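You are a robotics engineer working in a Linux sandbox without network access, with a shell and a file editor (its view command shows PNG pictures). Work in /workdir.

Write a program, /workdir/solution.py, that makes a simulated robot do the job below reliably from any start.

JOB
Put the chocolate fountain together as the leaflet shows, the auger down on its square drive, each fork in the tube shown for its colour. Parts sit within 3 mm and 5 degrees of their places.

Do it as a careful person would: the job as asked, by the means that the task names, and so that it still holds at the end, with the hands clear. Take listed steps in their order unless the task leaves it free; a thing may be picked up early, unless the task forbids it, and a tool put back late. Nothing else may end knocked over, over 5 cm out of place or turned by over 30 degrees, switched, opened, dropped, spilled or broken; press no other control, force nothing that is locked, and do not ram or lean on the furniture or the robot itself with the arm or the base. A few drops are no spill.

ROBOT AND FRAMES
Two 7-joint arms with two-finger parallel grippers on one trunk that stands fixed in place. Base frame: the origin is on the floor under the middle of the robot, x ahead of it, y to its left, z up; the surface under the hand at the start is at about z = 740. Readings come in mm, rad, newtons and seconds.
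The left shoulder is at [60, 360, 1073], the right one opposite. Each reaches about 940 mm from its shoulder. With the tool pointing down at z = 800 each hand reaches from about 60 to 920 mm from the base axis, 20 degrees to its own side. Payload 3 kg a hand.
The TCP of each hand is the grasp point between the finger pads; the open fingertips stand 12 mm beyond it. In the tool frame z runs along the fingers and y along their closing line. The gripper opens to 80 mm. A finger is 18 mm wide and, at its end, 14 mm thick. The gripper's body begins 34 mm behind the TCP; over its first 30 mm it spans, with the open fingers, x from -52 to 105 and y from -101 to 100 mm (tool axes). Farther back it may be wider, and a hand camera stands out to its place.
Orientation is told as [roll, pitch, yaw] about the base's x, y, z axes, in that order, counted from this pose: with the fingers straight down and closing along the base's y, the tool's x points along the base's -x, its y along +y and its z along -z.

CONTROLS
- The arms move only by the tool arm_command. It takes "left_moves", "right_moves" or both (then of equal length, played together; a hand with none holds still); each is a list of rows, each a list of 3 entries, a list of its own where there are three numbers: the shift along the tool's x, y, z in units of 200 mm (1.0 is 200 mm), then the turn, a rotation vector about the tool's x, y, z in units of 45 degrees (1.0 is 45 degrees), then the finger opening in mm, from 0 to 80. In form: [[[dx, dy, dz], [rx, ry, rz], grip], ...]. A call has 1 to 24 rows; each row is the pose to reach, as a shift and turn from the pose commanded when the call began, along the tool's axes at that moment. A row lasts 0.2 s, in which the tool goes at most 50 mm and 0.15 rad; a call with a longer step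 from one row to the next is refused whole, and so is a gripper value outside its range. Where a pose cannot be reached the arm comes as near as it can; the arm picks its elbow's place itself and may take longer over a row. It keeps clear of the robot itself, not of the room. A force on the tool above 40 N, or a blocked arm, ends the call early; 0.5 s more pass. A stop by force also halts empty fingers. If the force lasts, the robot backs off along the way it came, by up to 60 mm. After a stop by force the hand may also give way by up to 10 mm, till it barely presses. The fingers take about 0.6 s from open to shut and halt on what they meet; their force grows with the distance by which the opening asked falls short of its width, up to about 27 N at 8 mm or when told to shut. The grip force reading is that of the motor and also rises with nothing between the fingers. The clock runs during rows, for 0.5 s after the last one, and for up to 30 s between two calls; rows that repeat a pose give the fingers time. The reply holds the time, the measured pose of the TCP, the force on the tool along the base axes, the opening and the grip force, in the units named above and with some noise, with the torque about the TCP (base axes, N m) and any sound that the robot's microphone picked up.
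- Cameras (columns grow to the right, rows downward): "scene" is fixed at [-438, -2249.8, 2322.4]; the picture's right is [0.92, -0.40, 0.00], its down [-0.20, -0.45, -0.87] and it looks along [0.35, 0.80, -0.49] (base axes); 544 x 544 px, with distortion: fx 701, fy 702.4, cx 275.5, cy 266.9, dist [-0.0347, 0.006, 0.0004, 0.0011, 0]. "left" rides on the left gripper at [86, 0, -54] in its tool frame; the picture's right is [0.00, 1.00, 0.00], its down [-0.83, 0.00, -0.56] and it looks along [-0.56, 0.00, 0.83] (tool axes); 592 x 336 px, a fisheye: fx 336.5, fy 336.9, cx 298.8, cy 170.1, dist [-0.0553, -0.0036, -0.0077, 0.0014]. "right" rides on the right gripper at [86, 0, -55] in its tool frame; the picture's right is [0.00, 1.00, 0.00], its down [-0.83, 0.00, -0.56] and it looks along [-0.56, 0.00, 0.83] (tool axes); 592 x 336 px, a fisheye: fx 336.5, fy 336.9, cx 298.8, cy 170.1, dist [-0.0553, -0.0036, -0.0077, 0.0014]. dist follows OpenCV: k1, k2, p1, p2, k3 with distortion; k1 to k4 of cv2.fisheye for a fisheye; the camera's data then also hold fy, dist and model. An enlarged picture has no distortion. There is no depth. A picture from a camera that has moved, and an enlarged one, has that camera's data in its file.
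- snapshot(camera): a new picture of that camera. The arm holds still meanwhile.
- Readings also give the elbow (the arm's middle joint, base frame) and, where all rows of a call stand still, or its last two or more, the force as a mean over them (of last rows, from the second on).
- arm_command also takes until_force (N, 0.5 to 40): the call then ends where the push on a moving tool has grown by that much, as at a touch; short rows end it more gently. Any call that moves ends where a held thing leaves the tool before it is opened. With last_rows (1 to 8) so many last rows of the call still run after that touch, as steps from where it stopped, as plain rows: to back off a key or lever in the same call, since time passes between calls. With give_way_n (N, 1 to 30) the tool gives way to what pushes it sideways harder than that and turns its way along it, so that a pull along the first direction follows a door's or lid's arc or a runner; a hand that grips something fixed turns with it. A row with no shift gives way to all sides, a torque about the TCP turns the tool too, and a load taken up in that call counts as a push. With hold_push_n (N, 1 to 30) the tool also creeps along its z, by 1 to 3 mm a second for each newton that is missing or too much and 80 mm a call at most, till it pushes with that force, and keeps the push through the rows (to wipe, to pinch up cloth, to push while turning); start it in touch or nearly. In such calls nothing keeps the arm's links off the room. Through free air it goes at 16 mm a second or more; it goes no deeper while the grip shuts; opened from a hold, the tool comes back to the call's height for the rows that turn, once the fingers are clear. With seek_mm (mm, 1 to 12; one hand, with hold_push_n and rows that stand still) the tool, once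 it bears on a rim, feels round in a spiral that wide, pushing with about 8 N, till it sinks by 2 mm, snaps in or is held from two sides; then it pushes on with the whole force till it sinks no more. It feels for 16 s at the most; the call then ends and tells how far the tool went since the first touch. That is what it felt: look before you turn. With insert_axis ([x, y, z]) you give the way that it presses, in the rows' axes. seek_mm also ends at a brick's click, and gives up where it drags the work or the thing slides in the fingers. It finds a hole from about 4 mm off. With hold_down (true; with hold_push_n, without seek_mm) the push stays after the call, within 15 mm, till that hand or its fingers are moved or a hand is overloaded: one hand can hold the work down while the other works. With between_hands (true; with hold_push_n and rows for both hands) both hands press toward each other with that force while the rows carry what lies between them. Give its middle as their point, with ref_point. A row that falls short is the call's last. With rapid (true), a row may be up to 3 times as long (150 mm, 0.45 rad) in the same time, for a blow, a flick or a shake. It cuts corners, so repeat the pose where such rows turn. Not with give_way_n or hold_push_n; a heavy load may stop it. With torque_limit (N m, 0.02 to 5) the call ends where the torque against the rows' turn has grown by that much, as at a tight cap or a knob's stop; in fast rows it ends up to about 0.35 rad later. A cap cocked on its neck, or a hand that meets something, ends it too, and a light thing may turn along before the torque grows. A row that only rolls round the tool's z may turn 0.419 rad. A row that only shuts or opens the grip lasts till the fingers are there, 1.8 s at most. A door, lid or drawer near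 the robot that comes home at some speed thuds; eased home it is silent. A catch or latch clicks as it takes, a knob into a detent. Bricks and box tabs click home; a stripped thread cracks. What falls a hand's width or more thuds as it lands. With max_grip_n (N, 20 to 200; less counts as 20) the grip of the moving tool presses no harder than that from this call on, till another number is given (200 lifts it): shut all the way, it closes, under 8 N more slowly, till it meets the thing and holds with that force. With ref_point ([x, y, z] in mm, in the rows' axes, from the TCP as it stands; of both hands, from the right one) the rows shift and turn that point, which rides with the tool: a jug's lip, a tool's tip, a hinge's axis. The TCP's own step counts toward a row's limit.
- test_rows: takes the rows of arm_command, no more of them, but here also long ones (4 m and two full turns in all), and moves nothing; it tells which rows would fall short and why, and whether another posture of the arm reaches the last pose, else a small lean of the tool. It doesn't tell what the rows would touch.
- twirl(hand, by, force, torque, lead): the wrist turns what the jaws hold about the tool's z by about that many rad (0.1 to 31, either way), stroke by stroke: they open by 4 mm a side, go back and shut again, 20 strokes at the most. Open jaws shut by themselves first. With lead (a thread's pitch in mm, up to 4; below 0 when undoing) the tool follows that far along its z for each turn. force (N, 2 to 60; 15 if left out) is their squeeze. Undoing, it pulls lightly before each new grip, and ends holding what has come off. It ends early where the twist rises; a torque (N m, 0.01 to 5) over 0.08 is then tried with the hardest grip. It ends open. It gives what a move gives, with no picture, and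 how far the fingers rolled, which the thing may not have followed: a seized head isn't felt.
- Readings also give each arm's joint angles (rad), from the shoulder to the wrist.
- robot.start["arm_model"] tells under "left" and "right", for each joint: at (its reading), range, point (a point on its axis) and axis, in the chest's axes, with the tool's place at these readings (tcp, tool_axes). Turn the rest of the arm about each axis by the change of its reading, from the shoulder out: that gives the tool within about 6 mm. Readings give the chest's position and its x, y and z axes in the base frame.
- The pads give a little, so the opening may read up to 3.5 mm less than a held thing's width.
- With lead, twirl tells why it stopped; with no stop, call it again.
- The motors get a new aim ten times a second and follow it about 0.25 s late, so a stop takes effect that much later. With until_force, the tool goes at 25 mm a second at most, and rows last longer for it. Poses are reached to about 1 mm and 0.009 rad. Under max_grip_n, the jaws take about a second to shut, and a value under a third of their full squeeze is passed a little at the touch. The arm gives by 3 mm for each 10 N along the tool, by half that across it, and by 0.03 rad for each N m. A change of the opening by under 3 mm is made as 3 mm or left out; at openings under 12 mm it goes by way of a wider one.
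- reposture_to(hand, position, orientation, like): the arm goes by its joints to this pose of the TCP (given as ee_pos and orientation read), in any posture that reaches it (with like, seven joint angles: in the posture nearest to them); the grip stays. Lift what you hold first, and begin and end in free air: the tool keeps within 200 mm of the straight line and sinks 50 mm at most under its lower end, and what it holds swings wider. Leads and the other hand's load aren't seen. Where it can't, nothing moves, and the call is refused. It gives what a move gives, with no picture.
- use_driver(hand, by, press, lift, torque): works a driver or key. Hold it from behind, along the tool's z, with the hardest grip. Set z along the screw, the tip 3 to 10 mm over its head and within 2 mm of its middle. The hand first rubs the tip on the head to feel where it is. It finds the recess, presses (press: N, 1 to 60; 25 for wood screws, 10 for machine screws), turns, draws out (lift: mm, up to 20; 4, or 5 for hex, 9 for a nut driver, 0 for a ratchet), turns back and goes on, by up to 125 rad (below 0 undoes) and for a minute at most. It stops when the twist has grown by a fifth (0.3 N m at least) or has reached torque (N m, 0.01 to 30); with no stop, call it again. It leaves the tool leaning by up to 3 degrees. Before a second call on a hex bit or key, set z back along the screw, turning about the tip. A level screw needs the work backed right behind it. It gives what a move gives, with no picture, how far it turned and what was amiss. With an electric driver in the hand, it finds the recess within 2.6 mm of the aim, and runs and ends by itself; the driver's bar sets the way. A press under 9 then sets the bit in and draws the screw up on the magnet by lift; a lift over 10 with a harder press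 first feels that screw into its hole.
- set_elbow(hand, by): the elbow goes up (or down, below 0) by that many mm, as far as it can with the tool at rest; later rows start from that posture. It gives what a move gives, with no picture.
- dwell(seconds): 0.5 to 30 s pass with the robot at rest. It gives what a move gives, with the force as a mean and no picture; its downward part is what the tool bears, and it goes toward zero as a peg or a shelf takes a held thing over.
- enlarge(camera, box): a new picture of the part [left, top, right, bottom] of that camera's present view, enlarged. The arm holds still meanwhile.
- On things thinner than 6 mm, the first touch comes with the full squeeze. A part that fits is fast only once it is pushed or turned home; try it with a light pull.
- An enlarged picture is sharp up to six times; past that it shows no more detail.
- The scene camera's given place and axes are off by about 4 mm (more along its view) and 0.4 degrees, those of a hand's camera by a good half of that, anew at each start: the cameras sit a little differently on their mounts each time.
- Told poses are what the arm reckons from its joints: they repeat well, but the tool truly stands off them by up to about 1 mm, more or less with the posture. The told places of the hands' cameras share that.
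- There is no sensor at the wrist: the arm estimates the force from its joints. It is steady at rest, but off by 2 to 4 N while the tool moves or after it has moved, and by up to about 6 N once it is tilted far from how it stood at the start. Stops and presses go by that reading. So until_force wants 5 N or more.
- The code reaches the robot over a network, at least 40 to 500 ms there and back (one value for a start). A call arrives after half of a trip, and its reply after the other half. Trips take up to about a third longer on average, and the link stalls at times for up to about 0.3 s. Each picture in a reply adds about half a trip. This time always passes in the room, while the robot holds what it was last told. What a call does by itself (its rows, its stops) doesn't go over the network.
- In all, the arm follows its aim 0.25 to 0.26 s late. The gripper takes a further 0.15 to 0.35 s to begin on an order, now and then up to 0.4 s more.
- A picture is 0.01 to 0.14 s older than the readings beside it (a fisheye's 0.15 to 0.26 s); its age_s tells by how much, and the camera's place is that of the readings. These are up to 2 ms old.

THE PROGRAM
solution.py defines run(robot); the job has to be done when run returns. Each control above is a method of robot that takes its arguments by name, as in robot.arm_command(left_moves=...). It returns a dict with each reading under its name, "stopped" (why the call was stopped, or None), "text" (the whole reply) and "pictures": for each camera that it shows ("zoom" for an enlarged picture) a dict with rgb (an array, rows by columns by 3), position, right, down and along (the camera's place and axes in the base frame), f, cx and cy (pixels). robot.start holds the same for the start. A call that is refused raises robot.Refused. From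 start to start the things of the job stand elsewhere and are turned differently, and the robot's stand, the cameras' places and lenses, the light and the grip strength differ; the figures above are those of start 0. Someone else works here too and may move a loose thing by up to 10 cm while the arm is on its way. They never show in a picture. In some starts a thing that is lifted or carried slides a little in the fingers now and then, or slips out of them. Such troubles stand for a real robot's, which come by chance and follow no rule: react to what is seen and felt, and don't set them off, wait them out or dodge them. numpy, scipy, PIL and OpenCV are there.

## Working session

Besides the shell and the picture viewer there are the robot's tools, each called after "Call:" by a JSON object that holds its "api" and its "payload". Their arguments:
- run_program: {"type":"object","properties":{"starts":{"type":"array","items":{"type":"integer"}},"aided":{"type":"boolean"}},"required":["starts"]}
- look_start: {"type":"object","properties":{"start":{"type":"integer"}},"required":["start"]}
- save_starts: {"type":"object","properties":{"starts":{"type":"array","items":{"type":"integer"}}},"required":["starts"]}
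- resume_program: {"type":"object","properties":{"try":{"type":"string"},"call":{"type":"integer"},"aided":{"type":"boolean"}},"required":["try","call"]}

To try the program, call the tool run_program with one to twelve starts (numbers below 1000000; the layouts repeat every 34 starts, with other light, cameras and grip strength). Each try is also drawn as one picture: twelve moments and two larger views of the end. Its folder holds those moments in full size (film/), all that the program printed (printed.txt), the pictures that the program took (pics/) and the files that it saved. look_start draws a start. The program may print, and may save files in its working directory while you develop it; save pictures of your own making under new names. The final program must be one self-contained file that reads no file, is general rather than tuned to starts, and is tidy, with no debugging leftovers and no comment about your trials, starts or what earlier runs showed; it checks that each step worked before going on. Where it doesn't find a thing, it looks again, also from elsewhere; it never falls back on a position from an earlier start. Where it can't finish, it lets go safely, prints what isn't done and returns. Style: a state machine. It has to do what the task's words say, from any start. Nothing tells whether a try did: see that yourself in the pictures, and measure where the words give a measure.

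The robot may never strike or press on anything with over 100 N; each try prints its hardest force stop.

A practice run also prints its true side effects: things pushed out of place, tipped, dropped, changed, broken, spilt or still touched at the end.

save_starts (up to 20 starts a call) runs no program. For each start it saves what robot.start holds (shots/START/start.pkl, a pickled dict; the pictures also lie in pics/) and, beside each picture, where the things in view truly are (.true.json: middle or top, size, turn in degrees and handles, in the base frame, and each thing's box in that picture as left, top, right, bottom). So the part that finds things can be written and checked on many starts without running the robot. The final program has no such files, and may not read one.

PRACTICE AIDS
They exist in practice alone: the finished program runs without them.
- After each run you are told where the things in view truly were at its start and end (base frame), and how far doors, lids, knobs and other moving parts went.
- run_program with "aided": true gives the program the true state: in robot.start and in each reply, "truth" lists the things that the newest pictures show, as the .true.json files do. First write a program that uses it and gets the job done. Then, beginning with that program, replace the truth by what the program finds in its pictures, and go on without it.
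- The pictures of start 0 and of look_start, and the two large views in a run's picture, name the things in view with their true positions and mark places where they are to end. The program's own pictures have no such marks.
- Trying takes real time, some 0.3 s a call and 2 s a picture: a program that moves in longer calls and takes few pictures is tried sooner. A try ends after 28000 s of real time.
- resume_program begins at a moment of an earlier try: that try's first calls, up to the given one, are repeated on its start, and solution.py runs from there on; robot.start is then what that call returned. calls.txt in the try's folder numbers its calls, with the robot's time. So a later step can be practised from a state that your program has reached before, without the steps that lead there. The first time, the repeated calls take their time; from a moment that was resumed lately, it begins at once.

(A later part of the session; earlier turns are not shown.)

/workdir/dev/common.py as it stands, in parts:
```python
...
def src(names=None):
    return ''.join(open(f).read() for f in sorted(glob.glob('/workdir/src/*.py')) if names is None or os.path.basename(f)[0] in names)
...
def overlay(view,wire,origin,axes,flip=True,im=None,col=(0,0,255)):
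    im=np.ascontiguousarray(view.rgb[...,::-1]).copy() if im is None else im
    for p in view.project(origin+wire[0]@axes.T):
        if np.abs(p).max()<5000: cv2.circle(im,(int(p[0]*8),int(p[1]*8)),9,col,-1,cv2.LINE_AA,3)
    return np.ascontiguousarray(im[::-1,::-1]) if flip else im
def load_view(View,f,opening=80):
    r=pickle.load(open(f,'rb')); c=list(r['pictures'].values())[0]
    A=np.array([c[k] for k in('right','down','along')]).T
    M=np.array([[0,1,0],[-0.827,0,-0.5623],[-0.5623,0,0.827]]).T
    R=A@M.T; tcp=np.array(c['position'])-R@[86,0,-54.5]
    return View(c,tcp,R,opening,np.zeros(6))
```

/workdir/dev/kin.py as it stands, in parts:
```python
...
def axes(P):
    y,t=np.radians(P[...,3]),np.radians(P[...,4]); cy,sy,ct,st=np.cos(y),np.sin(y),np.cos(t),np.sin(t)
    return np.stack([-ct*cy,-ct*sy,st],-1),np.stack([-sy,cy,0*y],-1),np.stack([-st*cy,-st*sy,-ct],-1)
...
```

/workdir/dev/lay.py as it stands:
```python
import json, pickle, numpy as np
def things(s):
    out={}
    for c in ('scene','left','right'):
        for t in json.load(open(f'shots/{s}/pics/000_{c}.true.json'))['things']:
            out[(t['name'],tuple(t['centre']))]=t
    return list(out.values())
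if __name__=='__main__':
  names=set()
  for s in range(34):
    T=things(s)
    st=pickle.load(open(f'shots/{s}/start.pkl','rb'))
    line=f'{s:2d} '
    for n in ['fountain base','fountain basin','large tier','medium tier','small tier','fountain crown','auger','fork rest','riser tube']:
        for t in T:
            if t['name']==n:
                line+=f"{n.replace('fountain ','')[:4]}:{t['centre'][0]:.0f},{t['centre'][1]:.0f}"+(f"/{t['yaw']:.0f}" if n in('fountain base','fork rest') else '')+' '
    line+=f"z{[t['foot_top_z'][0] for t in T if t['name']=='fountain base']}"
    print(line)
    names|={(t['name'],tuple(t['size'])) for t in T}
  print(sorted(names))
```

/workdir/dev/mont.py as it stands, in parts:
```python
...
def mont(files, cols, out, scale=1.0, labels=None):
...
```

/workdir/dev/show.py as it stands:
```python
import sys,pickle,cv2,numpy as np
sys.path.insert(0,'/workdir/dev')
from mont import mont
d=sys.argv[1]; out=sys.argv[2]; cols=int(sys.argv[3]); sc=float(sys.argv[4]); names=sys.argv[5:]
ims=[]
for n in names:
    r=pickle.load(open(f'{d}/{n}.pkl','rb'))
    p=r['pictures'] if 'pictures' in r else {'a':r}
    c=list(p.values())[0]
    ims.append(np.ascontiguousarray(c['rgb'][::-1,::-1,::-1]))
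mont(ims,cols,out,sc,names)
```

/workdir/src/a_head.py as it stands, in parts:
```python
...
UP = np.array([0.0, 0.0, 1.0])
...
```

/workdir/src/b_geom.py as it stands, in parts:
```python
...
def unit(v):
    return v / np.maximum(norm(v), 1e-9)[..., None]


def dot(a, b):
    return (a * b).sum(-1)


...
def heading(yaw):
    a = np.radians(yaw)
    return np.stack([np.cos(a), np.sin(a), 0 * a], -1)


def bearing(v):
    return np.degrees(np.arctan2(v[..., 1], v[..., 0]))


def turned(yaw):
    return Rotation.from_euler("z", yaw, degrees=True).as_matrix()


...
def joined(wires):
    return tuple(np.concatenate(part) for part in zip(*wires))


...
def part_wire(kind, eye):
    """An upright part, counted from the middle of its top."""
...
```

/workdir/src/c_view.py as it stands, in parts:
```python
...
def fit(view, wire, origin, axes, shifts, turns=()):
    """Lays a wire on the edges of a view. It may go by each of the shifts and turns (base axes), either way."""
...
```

```bash
cd /workdir; cat dev/t2.py dev/t3.py dev/t4.py dev/t5.py dev/t6.py dev/e8.py dev/mont.py; python dev/t1.py
```

```text
from common import *
from lay import things
exec(src('abcf'))
YAWS=np.arange(-270,271,7.5); PIT=(0,10,17,24,30,36,42,48)
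def merits(sp,h,tcp,lifts,backs,balls,pit):
    P=np.zeros((len(YAWS),len(lifts),5)); P[...,:3]=tcp; P[...,2]+=lifts; P[...,3]=YAWS[:,None]; P[...,4]=pit
    P[...,:3]-=tool_axes(P)[...,2]*np.array(backs)[:,None]
    return sp.merit(h,P,balls).min(1)
def why(sp,h,P,balls):
    c,r,sl=robot_balls(h,P[None],balls); d=sp.distance(c)[0]-r; i=d.argmin()
    return f'[ball{i-len(r)} d{d[i]:.0f} sl{sl[0]:.0f} at {c[0,i].round()}]'
SH={9:(0,100),14:(0,50),22:(-50,50),26:(0,50),30:(0,50)}
for s in range(34):
    TT=things(s); T=truth(TT)
    sh=np.array(SH.get(s,(0,0)))
    for t in TT:
        if t['name'] in('door slab','side wall','gable wall'): sh=np.array(t['centre'][:2])-[{'d':581,'s':623,'g':707}[t['name'][0]],-495]
    if abs(sh[0])>60: sh[0]=0
    room=Room(275+sh[0],1085+sh[0],585+sh[1])
    lean=np.radians(27); ax=np.array([[np.sin(lean),0,np.cos(lean)],[0,1,0],[np.cos(lean),0,-np.sin(lean)]]).T
    boxes=[(np.array([880+sh[0],30+sh[1],740])+ax@[150,0,60],ax,np.array([150,210,60])),(np.array([670+sh[0],-495+sh[1],790]),np.eye(3),np.array([90,65,56]))]
    parts=[[k,np.r_[t[:2],740+KINDS[k].height+(8 if k=='auger' else 0)]] for k in ('basin','riser','large','medium','small','crown','auger') for t in T[k]]
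    b=T['base'][0]; fixed=cylinders('base',np.r_[b[:2],840])+cylinders('pot',np.r_[T['auger'][0][:2],815])
    tubes=[b[:2]+turned(b[3])[:2,:2]@p for p in TUBE_PLACES]
    fixed+=[(*p,8,740,834) for p in tubes]
    top=np.r_[b[:2],840]; line=f'{s:2d}'
    for k in ('basin','riser','large','riser','medium','riser','small','auger','crown'):
        K=KINDS[k]; seat=top+K.rise*UP if k!='auger' else np.r_[b[:2],1045]
        opts=[]
        for i,(kk,p) in enumerate(parts):
            if kk!=k or k=='basin': continue
            sp=Space(fixed+[c for j,q in enumerate(parts) if j!=i for c in cylinders(*q)],boxes,[],room)
            for h in HANDS:
                if norm(p[:2]-[60,360*SIDE[h]])>950: continue
                for pit in PIT:
                    m=merits(sp,h,p-K.grip*UP,np.array([0,0,0 if k!='auger' else 75]),[0,60,0],hand_balls(K.width+20),pit)
                    m2=merits(sp,h,seat-K.grip*UP,np.array([0,40] if k!='auger' else [0,100,200]),[0],hand_balls(K.width+20)[:-4],pit)
                    opts.append((min(m.max(),m2.max()+8)-0.15*pit,m.max(),m2.max(),i,h,pit,YAWS[m.argmax()],sp))
        if k=='basin': parts.pop(0); fixed+=cylinders(k,seat); top=seat; continue
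        if k=='riser':
            be={}
            for o in opts: be[o[3]]=max(be.get(o[3],o),o,key=lambda o:o[0])
            o=max(be.values(),key=lambda o:-norm(parts[o[3]][1][:2]-b[:2]))
        else: o=max(opts,key=lambda o:o[0])
        if min(o[1:3])<10: line+=f" {k[:3]}{parts[o[3]][1][:2]} {o[4][0]}{o[5]},{o[6]:.0f} {o[1]:.0f}/{o[2]:.0f}"+why(o[7],o[4],np.r_[parts[o[3]][1]-K.grip*UP,o[6],o[5]],hand_balls(K.width+20))
        parts.pop(o[3]); fixed+=cylinders(k,seat)
        if k=='riser': top=seat
    sp=Space(fixed,boxes,[],room); rr=[]
    for t in tubes:
        r=[]
        for h in HANDS:
            ys=np.array([b[3]+180+d+360*n for n in(-2,-1,0,1) for d in (-30,-15,0,15,30)])
            P=np.zeros((len(ys),2,5)); P[...,:2]=t; P[...,2]=[898,990]; P[...,3]=ys[:,None]
            r.append(max(-99,sp.merit(h,P,hand_balls(20)).min(1).max()))
        rr.append(round(max(r)))
    print(line, rr if min(rr)<12 else '')
from common import *
from lay import things
exec(src('abcf'))
SH={9:(0,100),14:(0,50),22:(-50,50),26:(0,50),30:(0,50)}
for s in range(34):
    TT=things(s); T=truth(TT)
    if 'fork' not in T: continue
    sh=np.array(SH.get(s,(0,0)))
    for t in TT:
        if t['name'] in('door slab','side wall','gable wall'): sh=np.array(t['centre'][:2])-[{'d':581,'s':623,'g':707}[t['name'][0]],-495]
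    if abs(sh[0])>60: sh[0]=0
    room=Room(275+sh[0],1085+sh[0],585+sh[1])
    lean=np.radians(27); ax=np.array([[np.sin(lean),0,np.cos(lean)],[0,1,0],[np.cos(lean),0,-np.sin(lean)]]).T
    boxes=[(np.array([880+sh[0],30+sh[1],740])+ax@[150,0,60],ax,np.array([150,210,60])),(np.array([670+sh[0],-495+sh[1],790]),np.eye(3),np.array([90,65,56]))]
    b=T['base'][0]; fixed=cylinders('base',np.r_[b[:2],840])
    tubes=[b[:2]+turned(b[3])[:2,:2]@p for p in TUBE_PLACES]
    fixed+=[(*p,8,740,834) for p in tubes]
    tw=[]
    for k,z in (('basin',855),('riser',910),('large',897),('riser',966),('medium',953),('riser',1022),('small',1009),('auger',1047),('crown',1042)): tw+=cylinders(k,np.r_[b[:2],z])
    line=f'{s:2d} yaw{b[3]:5.0f}'
    for f in sorted(T['fork'],key=lambda f:-f[1])[:2]:
        hd=f[3]+90; out=[]
        sp=Space(fixed+tw,boxes,[],room)
        rel=turned(-hd)@np.r_[b[:2]-f[:2],0]
        line+=f' | ax {rel[0]:4.0f},{rel[1]:4.0f}:'
        for gs,sk in (((14,30),(0,)),((64,),(0,)),((-20,-40),(0,)),((14,30,64),(-20,20))):
            P=np.array([[*(f[:3]+heading(hd)*(-2-g)),hd+fl+k,p] for g in gs for k in sk for fl in (180,0) for p in (0,-15,-8,10,20,30,40,45)])
            Q=np.stack([P,P],1); Q[:,1,:3]-=tool_axes(P)[...,2]*60
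            m=np.maximum(sp.merit('right',Q,hand_balls(22)[:-4]).min(1),sp.merit('left',Q,hand_balls(22)[:-4]).min(1)); i=(m-0.1*abs(P[:,4])).argmax()
            line+=f' {m[i]:4.0f}({P[i,3]-hd:3.0f},{P[i,4]:3.0f})'
    print(line)
from common import *
exec(src('abc'))
ims=[]
for f in sorted(glob.glob('runs/00[89]*/survey.pkl'))[:8]:
    o,T=pickle.load(open(f,'rb')); T=truth(T)
    V=[View(c,p[0],p[1],80,np.zeros(6)) for h,k,c,p in o if k=='snap']
    pl=Plan(V,(200,-700),(1250,800),4)
    L=list(pl.layers(0))
    mean=sum(l*w[...,None] for l,w in L)/(sum(w for l,w in L)[...,None]+1e-6)
    wood=np.median(np.concatenate([features(l)[w>0.3] for l,w in L]),0)
    print(f[5:16],wood)
    def is_wood(l):
        d=features(l)-wood
        return (np.abs(d[...,1])<0.33)&(np.abs(d[...,2])<0.09)&(d[...,0]>-1.0)&(d[...,0]<0.55)
    s0=pl.share(0,lambda l:~is_wood(l)); s1=pl.share(35,lambda l:~is_wood(l))
    a=np.clip(np.exp(mean)-8,0,255).astype(np.uint8)[...,::-1]
    ims+=[np.ascontiguousarray(a[::-1,::-1]),np.ascontiguousarray((np.dstack([s0,s0,s1])*255).astype(np.uint8)[::-1,::-1])]
mont(ims,4,'v/a.png',1.2)
from common import *
exec(src('abc'))
ims=[]
for f in sorted(glob.glob('runs/00[89]*/survey.pkl'))[:8]:
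    o,T=pickle.load(open(f,'rb')); T=truth(T)
    if 'leaflet' not in T: continue
    h,k,c,p=o[-1]; v=View(c,p[0],p[1],80,np.zeros(6))
    L=T['leaflet'][0]; a=heading(L[3]+90); r=heading(L[3]); foot=np.r_[L[:2],740]-96*a; up=a*np.sin(np.radians(27))+UP*np.cos(np.radians(27))
    u,w=np.meshgrid(np.arange(60,230,0.4),np.arange(115,-5,-0.4))
    im=v.read(v.rgb,v.project(foot+u[...,None]*r+w[...,None]*up))
    ims.append(np.ascontiguousarray(im[...,::-1])); print(f[5:16],L)
    for vv in o[3:5]:
        vv=View(vv[2],*vv[3],80,np.zeros(6))
    vv=View(o[3][2],*o[3][3],80,np.zeros(6))
    for fk in sorted(T.get('fork',[]),key=lambda q:-q[1]):
        px=vv.project(np.array([fk[:3]-heading(fk[3]+90)*d for d in (25,35,45)])); l=vv.read(vv.log,px).mean(0); print('   ',(np.exp(l)-8).round(),features(l).round(2),end='')
    print()
mont(ims,4,'v/a.png',1.0)
from common import *
exec(src('abc'))
I=np.eye(3); ims=[]
for n,k,p in [('basin1','basin',(543,193)),('riser1','riser',(510,-300)),('small1','small',(793,207)),('crown1','crown',(723,114)),('auger1','auger',(718,300)),('augtop0','auger',(718,300)),('augbot0','pot',(718,300)),('base1','base',(663.7,-41.5))]:
    v=load_view(View,f'runs/005_start0/{n}.pkl'); o=np.r_[p,740+KINDS[k].height+(8 if k=='auger' else 0)]
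    t=time.time(); w=part_wire(k,v.place-o); f=fit(v,w,o,I,I*[12,12,3]); print(n,(f.origin-o).round(2),round(f.score,2),round(time.time()-t,2))
    ims.append(overlay(v,w,f.origin,f.axes))
for n in('forks1','forks2'):
    v=load_view(View,f'runs/005_start0/{n}.pkl'); o=np.array([667,-263,760.4])-37*heading(11); A=frame_about(-heading(11),UP)
    w=fork_wire((v.place-o)@A); f=fit(v,w,o,A,I*[8,8,3],[UP*8]); print(n,(f.origin-o).round(2),bearing(-f.axes[:,2]),round(f.score,2)); ims.append(overlay(v,w,f.origin,f.axes))
v=load_view(View,'runs/015_start0/g2z.pkl',13); o=np.array([449,-51,1115.]); A=turned(90)
w=fork_wire((v.place-o)@A); f=fit(v,w,o,A,I*[4,4,8],[I[0]*4,I[1]*4]); print((f.origin-o).round(2),f.axes[:,2],round(f.score,2)); ims.append(overlay(v,w,f.origin,f.axes))
v=load_view(View,'runs/015_start0/g3z.pkl',13); o=np.array([539.4,-42.9,834.]); w=tube_wire(); f=fit(v,w,o,I,I*[5,5,2]); print((f.origin-o).round(2),round(f.score,2)); ims.append(overlay(v,w,f.origin,f.axes))
mont(ims,4,'v/a.png',0.8)
def run(robot):
    b=Bot(robot); A=np.array([663.8,-41.9])
    def quiet(f,*a,**k):
        import io,contextlib
        with contextlib.redirect_stdout(io.StringIO()): return f(*a,**k)
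    def go(*a,**k): return quiet(b.go,*a,**k)
    def put(h,xy,top,w,g,seat,kind,offs,yaw=0,fly=1050,pitch=0,over=20,seek=False,axis=None):
        print('=====',kind)
        go(h,[*xy,max(fly,1000),yaw,pitch],grip=min(80,w+20)); go(h,[*xy,top+30,yaw,pitch])
        go(h,[*xy,top-g,yaw,pitch],until_force=10,hold=1); quiet(b.still,h,1,grip=0)
        if axis is not None: xy=axis; go(h,[*xy,top-g,yaw,pitch])
        go(h,[*xy,top+100,yaw,pitch]); go(h,[*xy,fly,yaw,pitch]); go(h,[*A,fly,yaw,pitch])
        for o in offs:
            for d in ((1,0),(0,-1)):
                P=A+o*np.array(d)
                go(h,[*P,seat-g+over,yaw,pitch],hold=1); go(h,[*P,seat-g+over,yaw,pitch],hold=1); p0=b.pose(h)
                r=go(h,[*P,seat-g-5,yaw,pitch],step=10,until_force=10); p=b.pose(h)
                print(o,d,'from',p0[:2]-A,'to',p[:2]-A,'high',round(p[2]-seat+g,1),r[h+'_contact_force'])
                if seek and p[2]-seat+g>5 and d==(1,0):
                    R=b.frame(h)[1]; r=quiet(b.still,h,3,hold_push_n=8,seek_mm=5,insert_axis=(R.T@-UP).tolist()); p=b.pose(h)
                    print('   seek',p[:2]-A,'high',round(p[2]-seat+g,1),r['time'],r['stopped'], r['text'].split('\n')[-1][:200])
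                go(h,[*p[:2],seat-g+over,yaw,pitch])
        go(h,[*A,seat-g+over,yaw,pitch],hold=2); go(h,[*A,seat-g-5,yaw,pitch],step=10,until_force=8); print('final high',round(b.pose(h)[2]-seat+g,1))
        quiet(b.still,h,1,grip=min(80,w+14)); p=b.pose(h); go(h,[*p[:2],p[2]+70],hold=1); b.truth(h,[kind,'base'])
        go(h,[*A,fly,yaw,pitch]); go(h,[450,300*SIDE[h],max(fly,1050),0,0])
    put('left',(543,193),770,36.4,1,855,'basin',(2,3,4),over=38)
    put('right',(510,-300),809,36.4,10,910,'riser',(2,3,4),seek=True)
    put('left',(425,450),776,45,-1,897,'large',(2,3,4))
    put('right',(807,-140),809,36.4,10,966,'riser',(),pitch=-15)
    put('left',(860,437),774,45,-3,953,'medium',(),pitch=-15,fly=1080)
    put('right',(874,-337),809,36.4,10,1022,'riser',(2,3),pitch=-15,fly=1100,seek=True)
    put('left',(793,207),773,45,-1,1009,'small',(2,3),fly=1080,yaw=-20,seek=True)
    b.truth('scene',['auger','pot'])
    put('left',(715,296),953,14,4,1044,'auger',(2,3,5),fly=1240,yaw=-25,pitch=-15,over=195,axis=(718,300))
import sys, cv2, numpy as np
def mont(files, cols, out, scale=1.0, labels=None):
    ims=[cv2.imread(f) if isinstance(f,str) else f for f in files]
    ims=[cv2.resize(i,None,fx=scale,fy=scale,interpolation=cv2.INTER_AREA if scale<1 else cv2.INTER_CUBIC) for i in ims]
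    h=max(i.shape[0] for i in ims); w=max(i.shape[1] for i in ims)
    rows=(len(ims)+cols-1)//cols
    M=np.zeros((rows*h,cols*w,3),np.uint8)
    for k,i in enumerate(ims):
        r,c=divmod(k,cols)
        M[r*h:r*h+i.shape[0],c*w:c*w+i.shape[1]]=i
        if labels: cv2.putText(M,str(labels[k]),(c*w+4,r*h+16),0,0.55,(0,255,255),2)
    cv2.imwrite(out,M)
if __name__=='__main__':
    mont(sys.argv[4:],int(sys.argv[2]),sys.argv[1],float(sys.argv[3]),[f.split('/')[-1][:14] for f in sys.argv[4:]])
008_start27 bas 0.66/5 !0.44lar bas 0.72/5 !0.23bas pot 0.39/7 !0.38ris lar 0.68/8 !0.29sma med 0.39/8 !0.38lar sma 0.47/6 !0.39lar cro 0.66/3 !0.34sma ris 0.50/3,0.64/1,0.57/2 !0.49lar 8.1
009_start15 bas 0.68/2 !0.31lar bas 0.70/3 !0.22bas pot 0.43/4 !0.43ris lar 0.66/6 !0.34sma med 0.44/7 !0.40lar sma 0.54/5 !0.35lar cro 0.65/4 !0.37sma ris 0.50/4,0.70/4,0.52/5 !0.30med 7.6
009_start19 bas 0.70/4 !0.32bas bas 0.79/1 !0.29lar pot 0.43/3 !0.46ris lar 0.74/3 !0.36sma med 0.48/4 !0.41lar sma 0.61/1 !0.43lar cro 0.69/3 !0.36 ris 0.58/2,0.71/4,0.63/4 !0.36sma 8.1
009_start2/ bas 0.69/1 !0.30lar bas 0.78/0 !0.25sma pot 0.45/3 !0.53ris lar 0.70/1 !0.38sma med 0.61/3 !0.41sma sma 0.64/0 !0.37med cro 0.68/1 !0.38sma ris 0.63/1,0.72/2,0.73/1 !0.34lar 7.8
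009_start22 bas 0.53/3 !0.31bas bas 0.69/2 !0.20bas pot 0.42/2 !0.43ris lar 0.53/3 !0.30sma med 0.40/7 !0.33sma sma 0.54/0 !0.28cro cro 0.65/2 !0.35sma ris 0.54/1,0.57/0,0.65/1 !0.35bas 7.1
009_start25 bas 0.64/2 !0.30lar bas 0.80/2 !0.26lar pot 0.51/3 !0.51ris lar 0.71/3 !0.41sma med 0.56/3 !0.46lar sma 0.52/0 !0.38lar cro 0.69/0 !0.36med ris 0.52/1,0.66/2,0.54/4 !0.38lar 7.4
009_start30 bas 0.60/2 !0.32bas bas 0.78/2 !0.27lar pot 0.47/2 !0.42ris lar 0.71/3 !0.37sma med 0.49/3 !0.43lar sma 0.62/1 !0.41lar cro 0.68/1 !0.33sma ris 0.64/1,0.71/1,0.72/2 !0.40bas 6.8
009_start7/ bas 0.70/2 !0.30lar bas 0.76/1 !0.24bas pot 0.49/2 !0.30ris lar 0.72/2 !0.35sma med 0.47/7 !0.40lar sma 0.57/2 !0.33lar cro 0.65/1 !0.33med ris 0.58/1,0.47/8,0.45/8 !0.36lar 6.7
009_start8/ bas 0.46/5 !0.26 bas 0.60/3 !0.21bas pot 0.38/6 !0.37ris lar 0.50/4 !0.32med med 0.48/6 !0.32sma sma 0.51/6 !0.33med cro 0.46/7 !0.33med ris 0.61/6,0.47/6,0.50/8 !0.26med 6.8
```

View /workdir/start0/pics/000_scene.png

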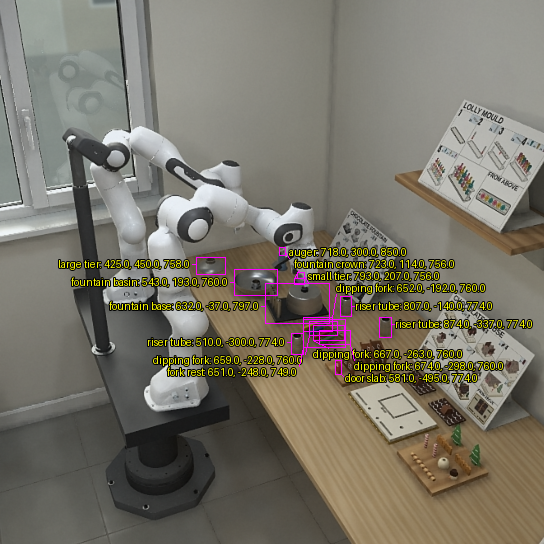

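```bash
cd /workdir; python dev/lay.py | cut -c1-260
```

```text
 0 base:632,-37/172 basi:543,193 larg:425,450 medi:860,437 smal:793,207 crow:723,114 auge:718,300 fork:651,-248/-79 rise:874,-337 rise:807,-140 rise:510,-300 z[740.0]
 1 base:607,2/90 basi:635,239 larg:563,469 medi:807,507 smal:815,351 crow:781,-56 auge:817,205 fork:682,-222/-119 rise:543,-381 rise:918,-289 rise:406,-112 z[740.0]
 2 base:583,9/-100 basi:664,275 larg:567,496 medi:799,480 smal:769,87 crow:804,-36 auge:896,292 fork:661,-213/-80 rise:791,-152 rise:530,-353 rise:496,-195 z[740.0]
 3 base:578,13/112 basi:583,287 larg:544,511 medi:804,421 smal:771,101 crow:807,-43 auge:771,212 fork:667,-221/-95 rise:812,-123 rise:623,-378 rise:822,-331 z[740.0]
 4 base:592,-2/-106 basi:661,257 larg:569,462 medi:787,460 smal:818,189 crow:786,10 auge:872,321 fork:626,-236/-95 rise:866,-259 rise:775,-268 rise:774,-188 z[740.0]
 5 base:491,51/-160 basi:581,307 larg:530,517 medi:697,520 smal:753,245 crow:698,-22 auge:784,374 fork:619,-170/-92 rise:754,-233 rise:565,-324 rise:401,-132 z[740.0]
 6 base:602,16/-16 basi:653,274 larg:509,482 medi:872,508 smal:819,177 crow:802,26 auge:842,337 fork:656,-230/-99 rise:508,-201 rise:803,-105 rise:892,-216 z[740.0]
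 7 base:418,49/-152 basi:594,297 larg:391,486 medi:916,502 smal:767,240 crow:756,-9 auge:772,359 fork:716,-144/-101 rise:686,105 rise:913,-246 rise:922,-145 z[740.0]
 8 base:643,21/-97 basi:617,256 larg:650,469 medi:823,396 smal:798,170 crow:938,-240 auge:775,269 fork:547,-215/-57 rise:689,-372 rise:802,53 rise:787,-334 z[740.0]
 9 base:560,104/-161 basi:577,360 larg:514,566 medi:759,576 smal:766,312 crow:758,166 auge:834,401 fork:540,-108/-78 rise:850,-138 rise:499,-251 rise:678,-246 z[740.0]
10 base:549,-13/-169 basi:484,238 larg:508,455 medi:701,444 smal:723,210 crow:767,-77 auge:732,316 fork:659,-225/-103 rise:828,-325 rise:524,-236 rise:659,-374 z[740.0]
11 base:633,38/180 basi:602,252 larg:560,457 medi:833,463 smal:791,190 crow:815,51 auge:811,306 fork:551,-219/-68 rise:598,-363 rise:686,-134 rise:829,-354 z[740.0]
12 base:549,56/-115 basi:577,311 larg:472,519 medi:785,500 smal:746,167 crow:764,-159 auge:801,374 fork:483,-178/-83 rise:770,-59 rise:840,-290 rise:655,-171 z[740.0]
13 base:541,17/169 basi:555,264 larg:528,503 medi:853,524 smal:741,208 crow:744,77 auge:724,320 fork:608,-208/-65 rise:775,-290 rise:749,-160 rise:862,-196 z[740.0]
14 base:543,89/-174 basi:664,325 larg:457,447 medi:802,526 smal:822,219 crow:774,78 auge:804,313 rise:946,-218 rise:797,-316 rise:730,-17 z[740.0]
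15 base:552,13/-18 basi:619,254 larg:585,494 medi:924,482 smal:800,158 crow:784,-54 auge:815,276 fork:737,-222/-103 rise:911,-271 rise:618,-256 rise:855,-354 z[740.0]
16 base:641,-3/-88 basi:564,244 larg:533,455 medi:915,472 smal:789,208 crow:847,-244 auge:775,349 fork:690,-229/-97 rise:810,-71 rise:812,-346 rise:629,-359 z[740.0]
17 base:579,-17/-21 basi:558,244 larg:641,468 medi:858,410 smal:794,122 crow:799,16 auge:728,302 fork:694,-226/-87 rise:822,-85 rise:586,-179 rise:740,-357 z[740.0]
18 base:577,-19/-19 basi:551,243 larg:546,447 medi:844,402 smal:739,184 crow:778,43 auge:763,279 fork:628,-242/-79 rise:775,-88 rise:441,-283 rise:856,-230 z[740.0]
19 base:589,44/90 basi:590,283 larg:628,520 medi:920,457 smal:786,306 crow:784,-15 auge:908,338 fork:783,-150/-92 rise:820,127 rise:617,-236 rise:761,-330 z[740.0]
20 base:567,-10/-96 basi:583,257 larg:663,459 medi:890,449 smal:778,189 crow:801,-253 auge:789,299 fork:655,-225/-90 rise:538,-287 rise:888,-282 rise:651,-366 z[740.0]
21 base:489,32/-162 basi:588,283 larg:487,513 medi:707,466 smal:761,261 crow:711,76 auge:807,348 fork:591,-226/-77 rise:883,-180 rise:733,-208 rise:759,-44 z[740.0]
22 base:502,44/-169 basi:529,324 larg:609,545 medi:879,473 smal:718,221 crow:737,-12 auge:720,332 fork:636,-214/-57 rise:864,-177 rise:724,121 rise:459,-188 z[740.0]
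23 base:602,32/-179 basi:591,281 larg:583,490 medi:797,414 smal:795,173 crow:806,19 auge:896,280 fork:669,-168/-61 rise:803,-104 rise:870,-268 rise:692,-318 z[740.0]
24 base:629,-5/-87 basi:660,255 larg:537,449 medi:787,437 smal:825,196 crow:817,42 auge:865,291 fork:661,-217/-92 rise:532,-252 rise:953,-264 rise:697,-340 z[740.0]
25 base:541,-48/-178 basi:529,248 larg:497,471 medi:835,440 smal:769,186 crow:745,-54 auge:704,285 fork:605,-225/-90 rise:757,82 rise:429,-291 rise:912,-294 z[740.0]
26 base:523,50/150 basi:633,319 larg:647,530 medi:933,505 smal:802,217 crow:721,60 auge:857,367 fork:529,-192/-116 rise:809,106 rise:827,-132 rise:712,-112 z[740.0]
27 base:498,102/132 basi:616,375 larg:547,611 medi:928,569 smal:821,323 crow:706,68 auge:834,446 rise:802,8 rise:513,-93 rise:805,-140 z[740.0]
28 base:656,-2/-83 basi:626,288 larg:595,499 medi:915,450 smal:803,187 crow:929,-288 auge:843,304 fork:602,-228/-93 rise:756,-181 rise:582,-362 rise:791,-325 z[740.0]
29 base:525,25/5 basi:558,270 larg:507,479 medi:800,428 smal:746,169 crow:749,-5 auge:727,293 fork:629,-215/-85 rise:874,-229 rise:727,-355 rise:383,-141 z[740.0]
30 base:641,55/-92 basi:437,304 larg:597,529 medi:832,493 smal:747,264 crow:816,142 auge:721,366 fork:663,-159/-91 rise:651,236 rise:639,-312 rise:751,-296 z[740.0]
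31 base:630,-34/1 basi:561,219 larg:551,472 medi:874,421 smal:794,167 crow:875,-239 auge:800,287 fork:688,-254/-91 rise:808,13 rise:819,-80 rise:727,-374 z[740.0]
32 base:576,36/-96 basi:474,312 larg:643,559 medi:883,505 smal:709,228 crow:736,71 auge:763,372 fork:498,-201/-68 rise:680,-289 rise:715,-150 rise:756,-242 z[740.0]
33 base:510,52/46 basi:589,314 larg:536,520 medi:854,522 smal:723,143 crow:726,29 auge:753,338 fork:583,-208/-108 rise:754,-73 rise:879,-175 rise:777,-227 z[740.0]
[('auger', (28.0, 28.0, 205.0)), ('dipping fork', (13.0, 13.0, 144.0)), ('door slab', (28.0, 7.0, 56.0)), ('fork rest', (140.0, 100.0, 18.0)), ('fountain base', (230.0, 166.0, 115.0)), ('fountain basin', (188.0, 188.0, 40.0)), ('fountain crown', (58.0, 58.0, 3
```

```bash
cd /workdir; for d in runs/*; do echo $d $(ls $d/*.pkl 2>/dev/null | xargs -n1 basename 2>/dev/null | sed 's/.pkl//' | tr '\n' ' '); done | cut -c1-330; grep -n "enlarge" dev/*.py | cut -c1-220 | head -8
```

```text
runs/002_start1
runs/004_start0 a b
runs/005_start0 augbot0 augbot1 auger0 auger1 augtop0 augtop1 base0 base1 base2 basin0 basin1 crown0 crown1 drive0 drive1 drive2 forks0 forks1 forks2 large0 large1 leaf0 leaf1 leaf2 leaf3 leaf4 leaf5 riser0 riser1 small0 small1
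runs/006_start11 a az b bz c cz
runs/007_start11 a az b bz c cz d dr ds dz e es ez f fs fz g gz h hz
runs/008_start27 survey
runs/008_start7
runs/009_start15 survey
runs/009_start19 survey
runs/009_start2 survey
runs/009_start22 survey
runs/009_start25 survey
runs/009_start30 survey
runs/009_start7 survey
runs/009_start8 survey
runs/010_start0 basin855_done basin855_held basin855_over large894_done large894_held large894_over riser909_done riser909_held riser909_over
runs/011_start0 medium950_done medium950_held medium950_over riser1020_done riser1020_held riser1020_over riser965_done riser965_held riser965_over small1005_done small1005_held small1005_over
runs/012_start0 a0 a0z a1 a2 a3 a4 a5 a6
runs/013_start0
runs/014_start0 auger_done crown_done crown_held crown_over f0 f1 f2 f3
runs/015_start0 g0 g0z g1 g2 g2z g3 g3z g4 g5 g6 g7 g8
runs/016_start0
dev/e1.py:15:        take(robot.enlarge(camera='right',box=[160,20,496,336]),'right','zoom')
dev/e4.py:10:    pickle.dump(robot.enlarge(camera=h,box=[200,40,400,240]),open('a0z.pkl','wb'))
dev/e7.py:5:    r=b.r.enlarge(camera=h,box=box); r['frame']=b.frame(h); pickle.dump(r,open(name+'z.pkl','wb'))
dev/lib0.py:48:    r=b.r.enlarge(camera=h,box=box); print(name,box,r['text']); b.save(name,r); return r
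```

```bash
cd /workdir; python dev/show.py runs/005_start0 v/a.png 3 0.95 augbot0 augbot1 augtop0 augtop1 base1 drive1 && python dev/show.py runs/012_start0 v/b.png 2 1.2 a0 a0z a1 a2; sed -n 40,50p dev/lib0.py
```

```text
        k1,k2,p1,p2,k3=c['dist']; r2=x*x+y*y; g=1+k1*r2+k2*r2**2+k3*r2**3
        x,y=x*g+2*p1*x*y+p2*(r2+2*x*x), y*g+p1*(r2+2*y*y)+2*p2*x*y
    return np.c_[fx*x+c['cx'],fy*y+c['cy']]
def zoom_at(b,h,P,rad,name):
    c=b.r.snapshot(camera=h)['pictures'][h] if not getattr(b,'cam',None) else b.cam
    uv=project(c,P)[0]; d=np.linalg.norm(np.array(P)-c['position']); w=c['f']*rad/d
    box=[int(uv[0]-w),int(uv[1]-w),int(uv[0]+w),int(uv[1]+w)]
    box=[max(0,box[0]),max(0,box[1]),min(592,box[2]),min(336,box[3])]
    r=b.r.enlarge(camera=h,box=box); print(name,box,r['text']); b.save(name,r); return r
def aim(P,dist,elev,yaw):
    # tool pose so that the camera looks at P from dist, elev degrees above level, heading yaw
```

View /workdir/v/a.png

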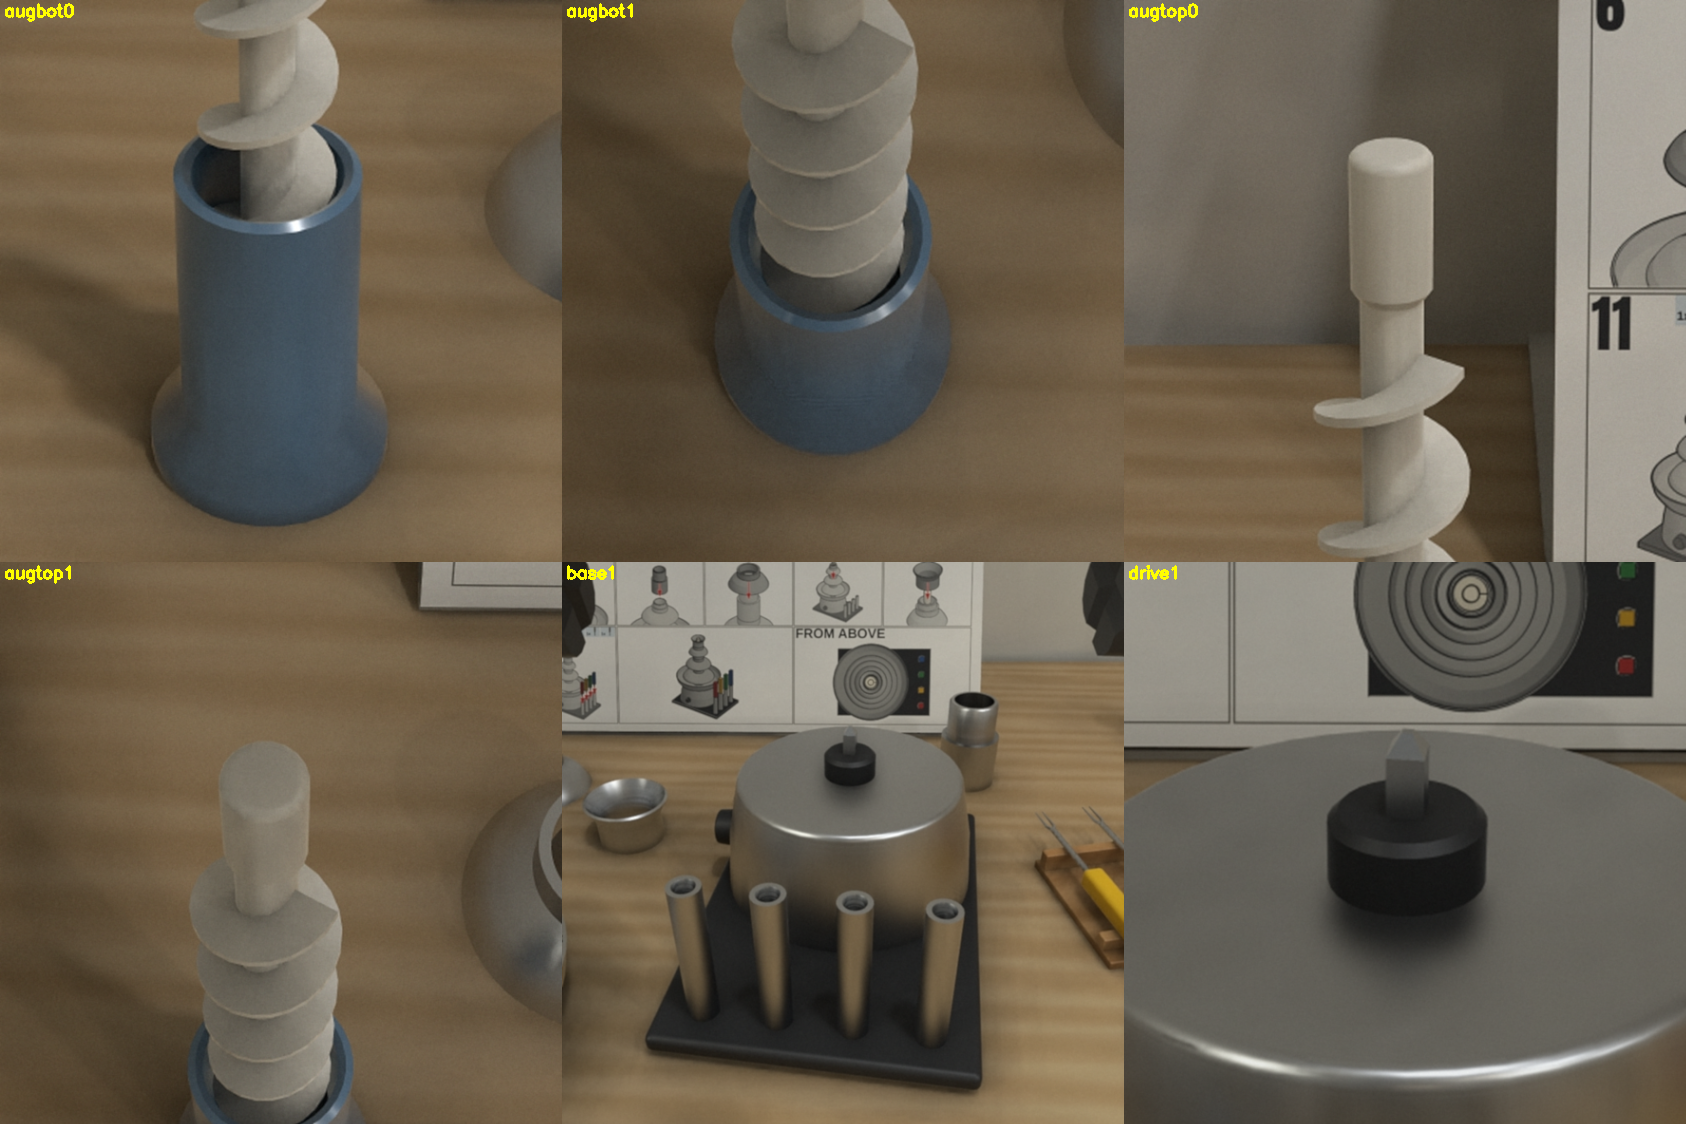

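View /workdir/v/b.png

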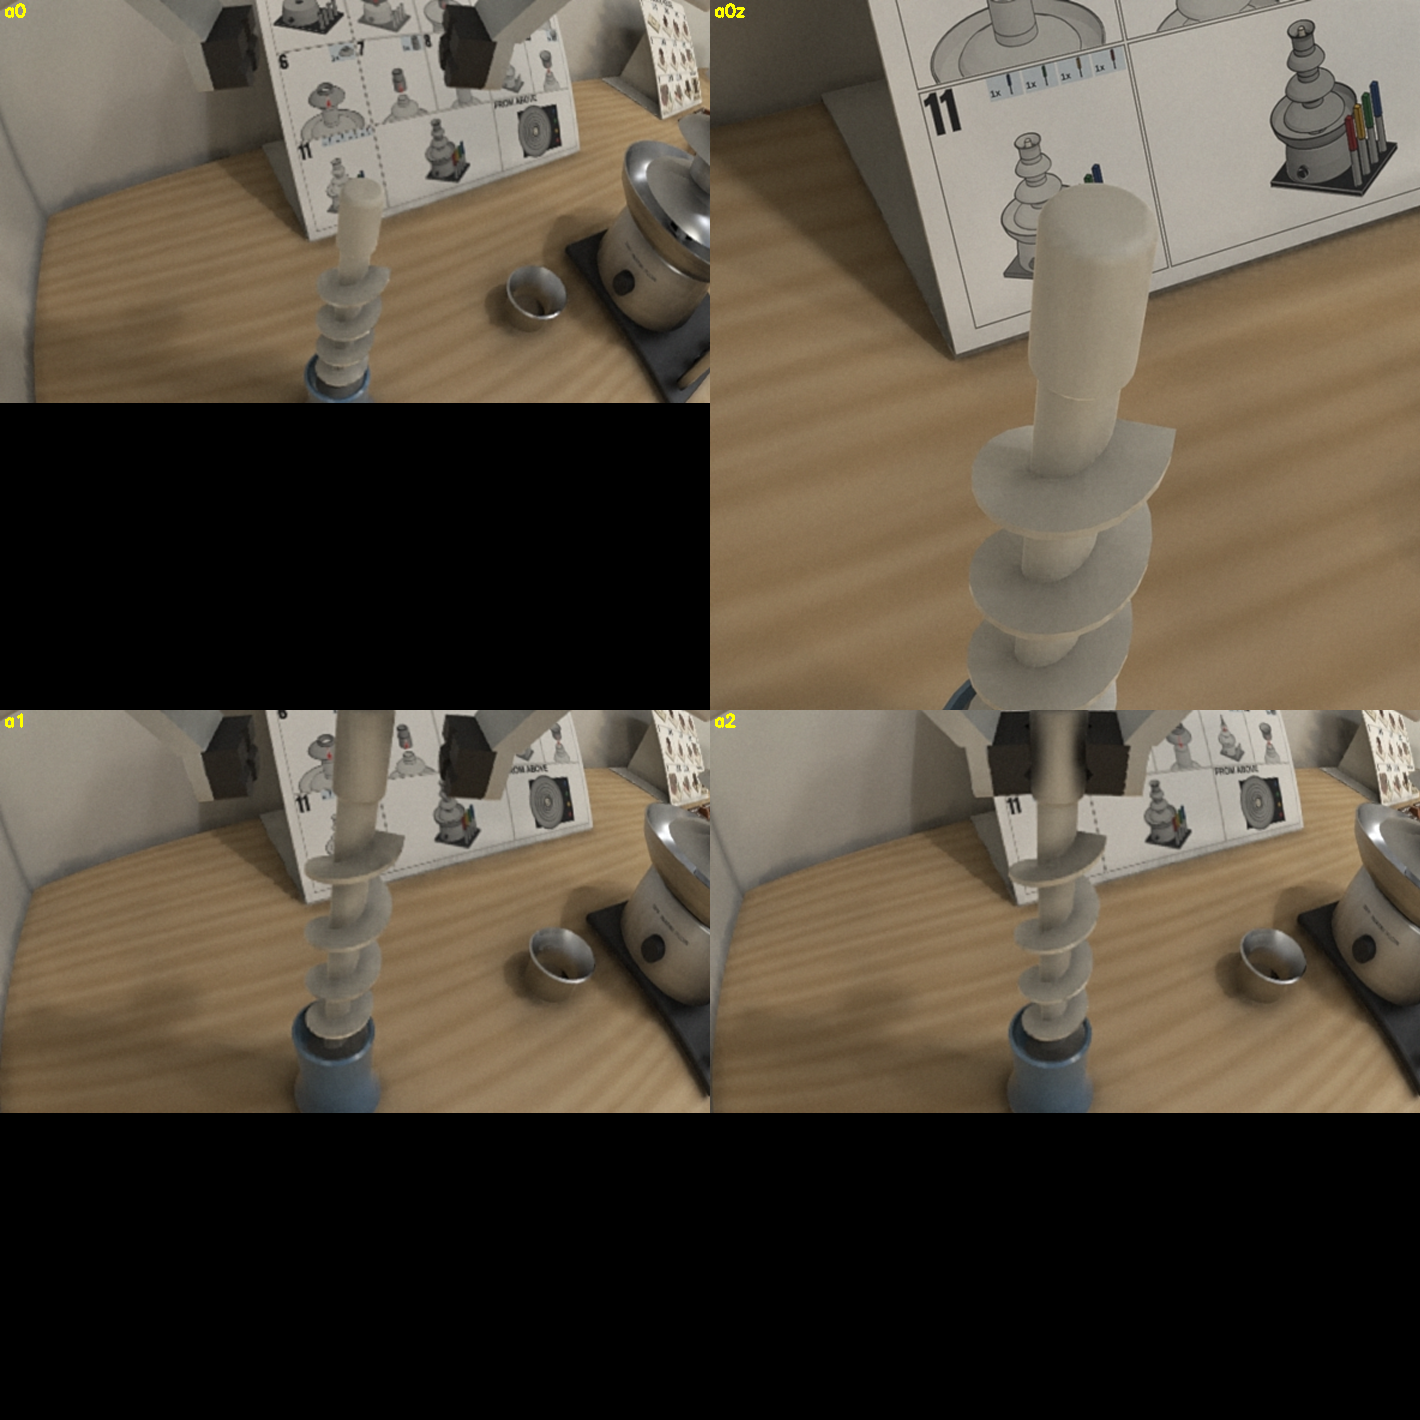

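```bash
cd /workdir; df -h . | tail -1; ls runs/015_start0/pics | head; cat runs/015_start0/pics/$(ls runs/015_start0/pics | grep zoom.json | head -1) | head -c 700; echo
cat > dev/t7.py <<'E'
from common import *
exec(src('abc'))
I=np.eye(3)
def helix(eye,pitch,end,r=14,th=1.6,turns=3.3):
    a=-np.arange(0,turns*360,7.5); P=r*heading(a)+UP*(end+pitch*a/360)[:,None]; D=unit(heading(a+90)*2*np.pi*r+UP*pitch)
    near=dot(heading(a)[:,:2],unit(eye[:2]))>0
    return joined([(P[near],D[near]),(P[near]-th*UP,D[near])])
ims=[]
for n in('augtop0','augtop1','auger1'):
    v=load_view(View,f'runs/005_start0/{n}.pkl'); o=np.array([718,300,953.])
    k=fit(v,part_wire('auger',v.place-o),o,I,I*[10,10,0.5]); print(n,k.origin,k.score)
    res=[]
    for pitch in(22,24,26,28):
      for ph in range(0,360,40):
        A=turned(ph); w=helix((v.place-k.origin)@A,pitch,-42)
        f=fit(v,w,k.origin,A,I*[.5,.5,.5],[I[0]*2,I[1]*2,I[2]*25]); res.append((f.score,pitch,f,w))
    res.sort(key=lambda r:-r[0]); print([(round(r[0],2),r[1],round(bearing(r[2].axes[:,0]))) for r in res[:6]])
    _,_,f,w=res[0]; ims.append(overlay(v,w,f.origin,f.axes))
mont(ims,3,'v/a.png',0.9)
from lay import things
print([t for t in things(0) if t['name']=='auger'])
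E
python dev/t7.py
```

```text
/dev/vda        252G  1.8G   80G   3% /
287_left.json
287_left.png
288_zoom.json
288_zoom.png
292_left.json
292_left.png
294_left.json
294_left.png
296_left.json
296_left.png
{"position": [448.1, 34.4, 1255.1], "right": [1.0, 0.0017, -0.0011], "down": [0.002, -0.8295, 0.5586], "along": [0.0, -0.5586, -0.8295], "f": 1449.7, "cx": 288.0, "cy": 289.3, "age_s": 0.182}
augtop0 [721.58713588 301.7995561  953.10369012] 0.4683190107363229
[(0.63, 26, 171), (0.6, 28, 179), (0.57, 26, 175), (0.55, 28, 145), (0.54, 24, -167), (0.5, 24, -162)]
augtop1 [718.70952767 301.74013808 953.04129544] 0.39224281172739056
[(0.6, 28, 130), (0.6, 28, 168), (0.59, 28, -171), (0.59, 26, 166), (0.58, 26, 140), (0.58, 24, 135)]
auger1 [718.77656817 301.75847447 953.04701109] 0.4134325089514963
[(0.54, 28, 165), (0.54, 28, 129), (0.53, 26, 132), (0.53, 26, 168), (0.53, 26, 93), (0.53, 28, -161)]
[{'name': 'auger', 'centre': [718.0, 300.0, 850.0], 'size': [28.0, 28.0, 205.0], 'yaw': -118.0, 'tilt': 0, 'foot_top_z': [748.0, 953.0], 'box': [589, 195, 643, 279]}]
```

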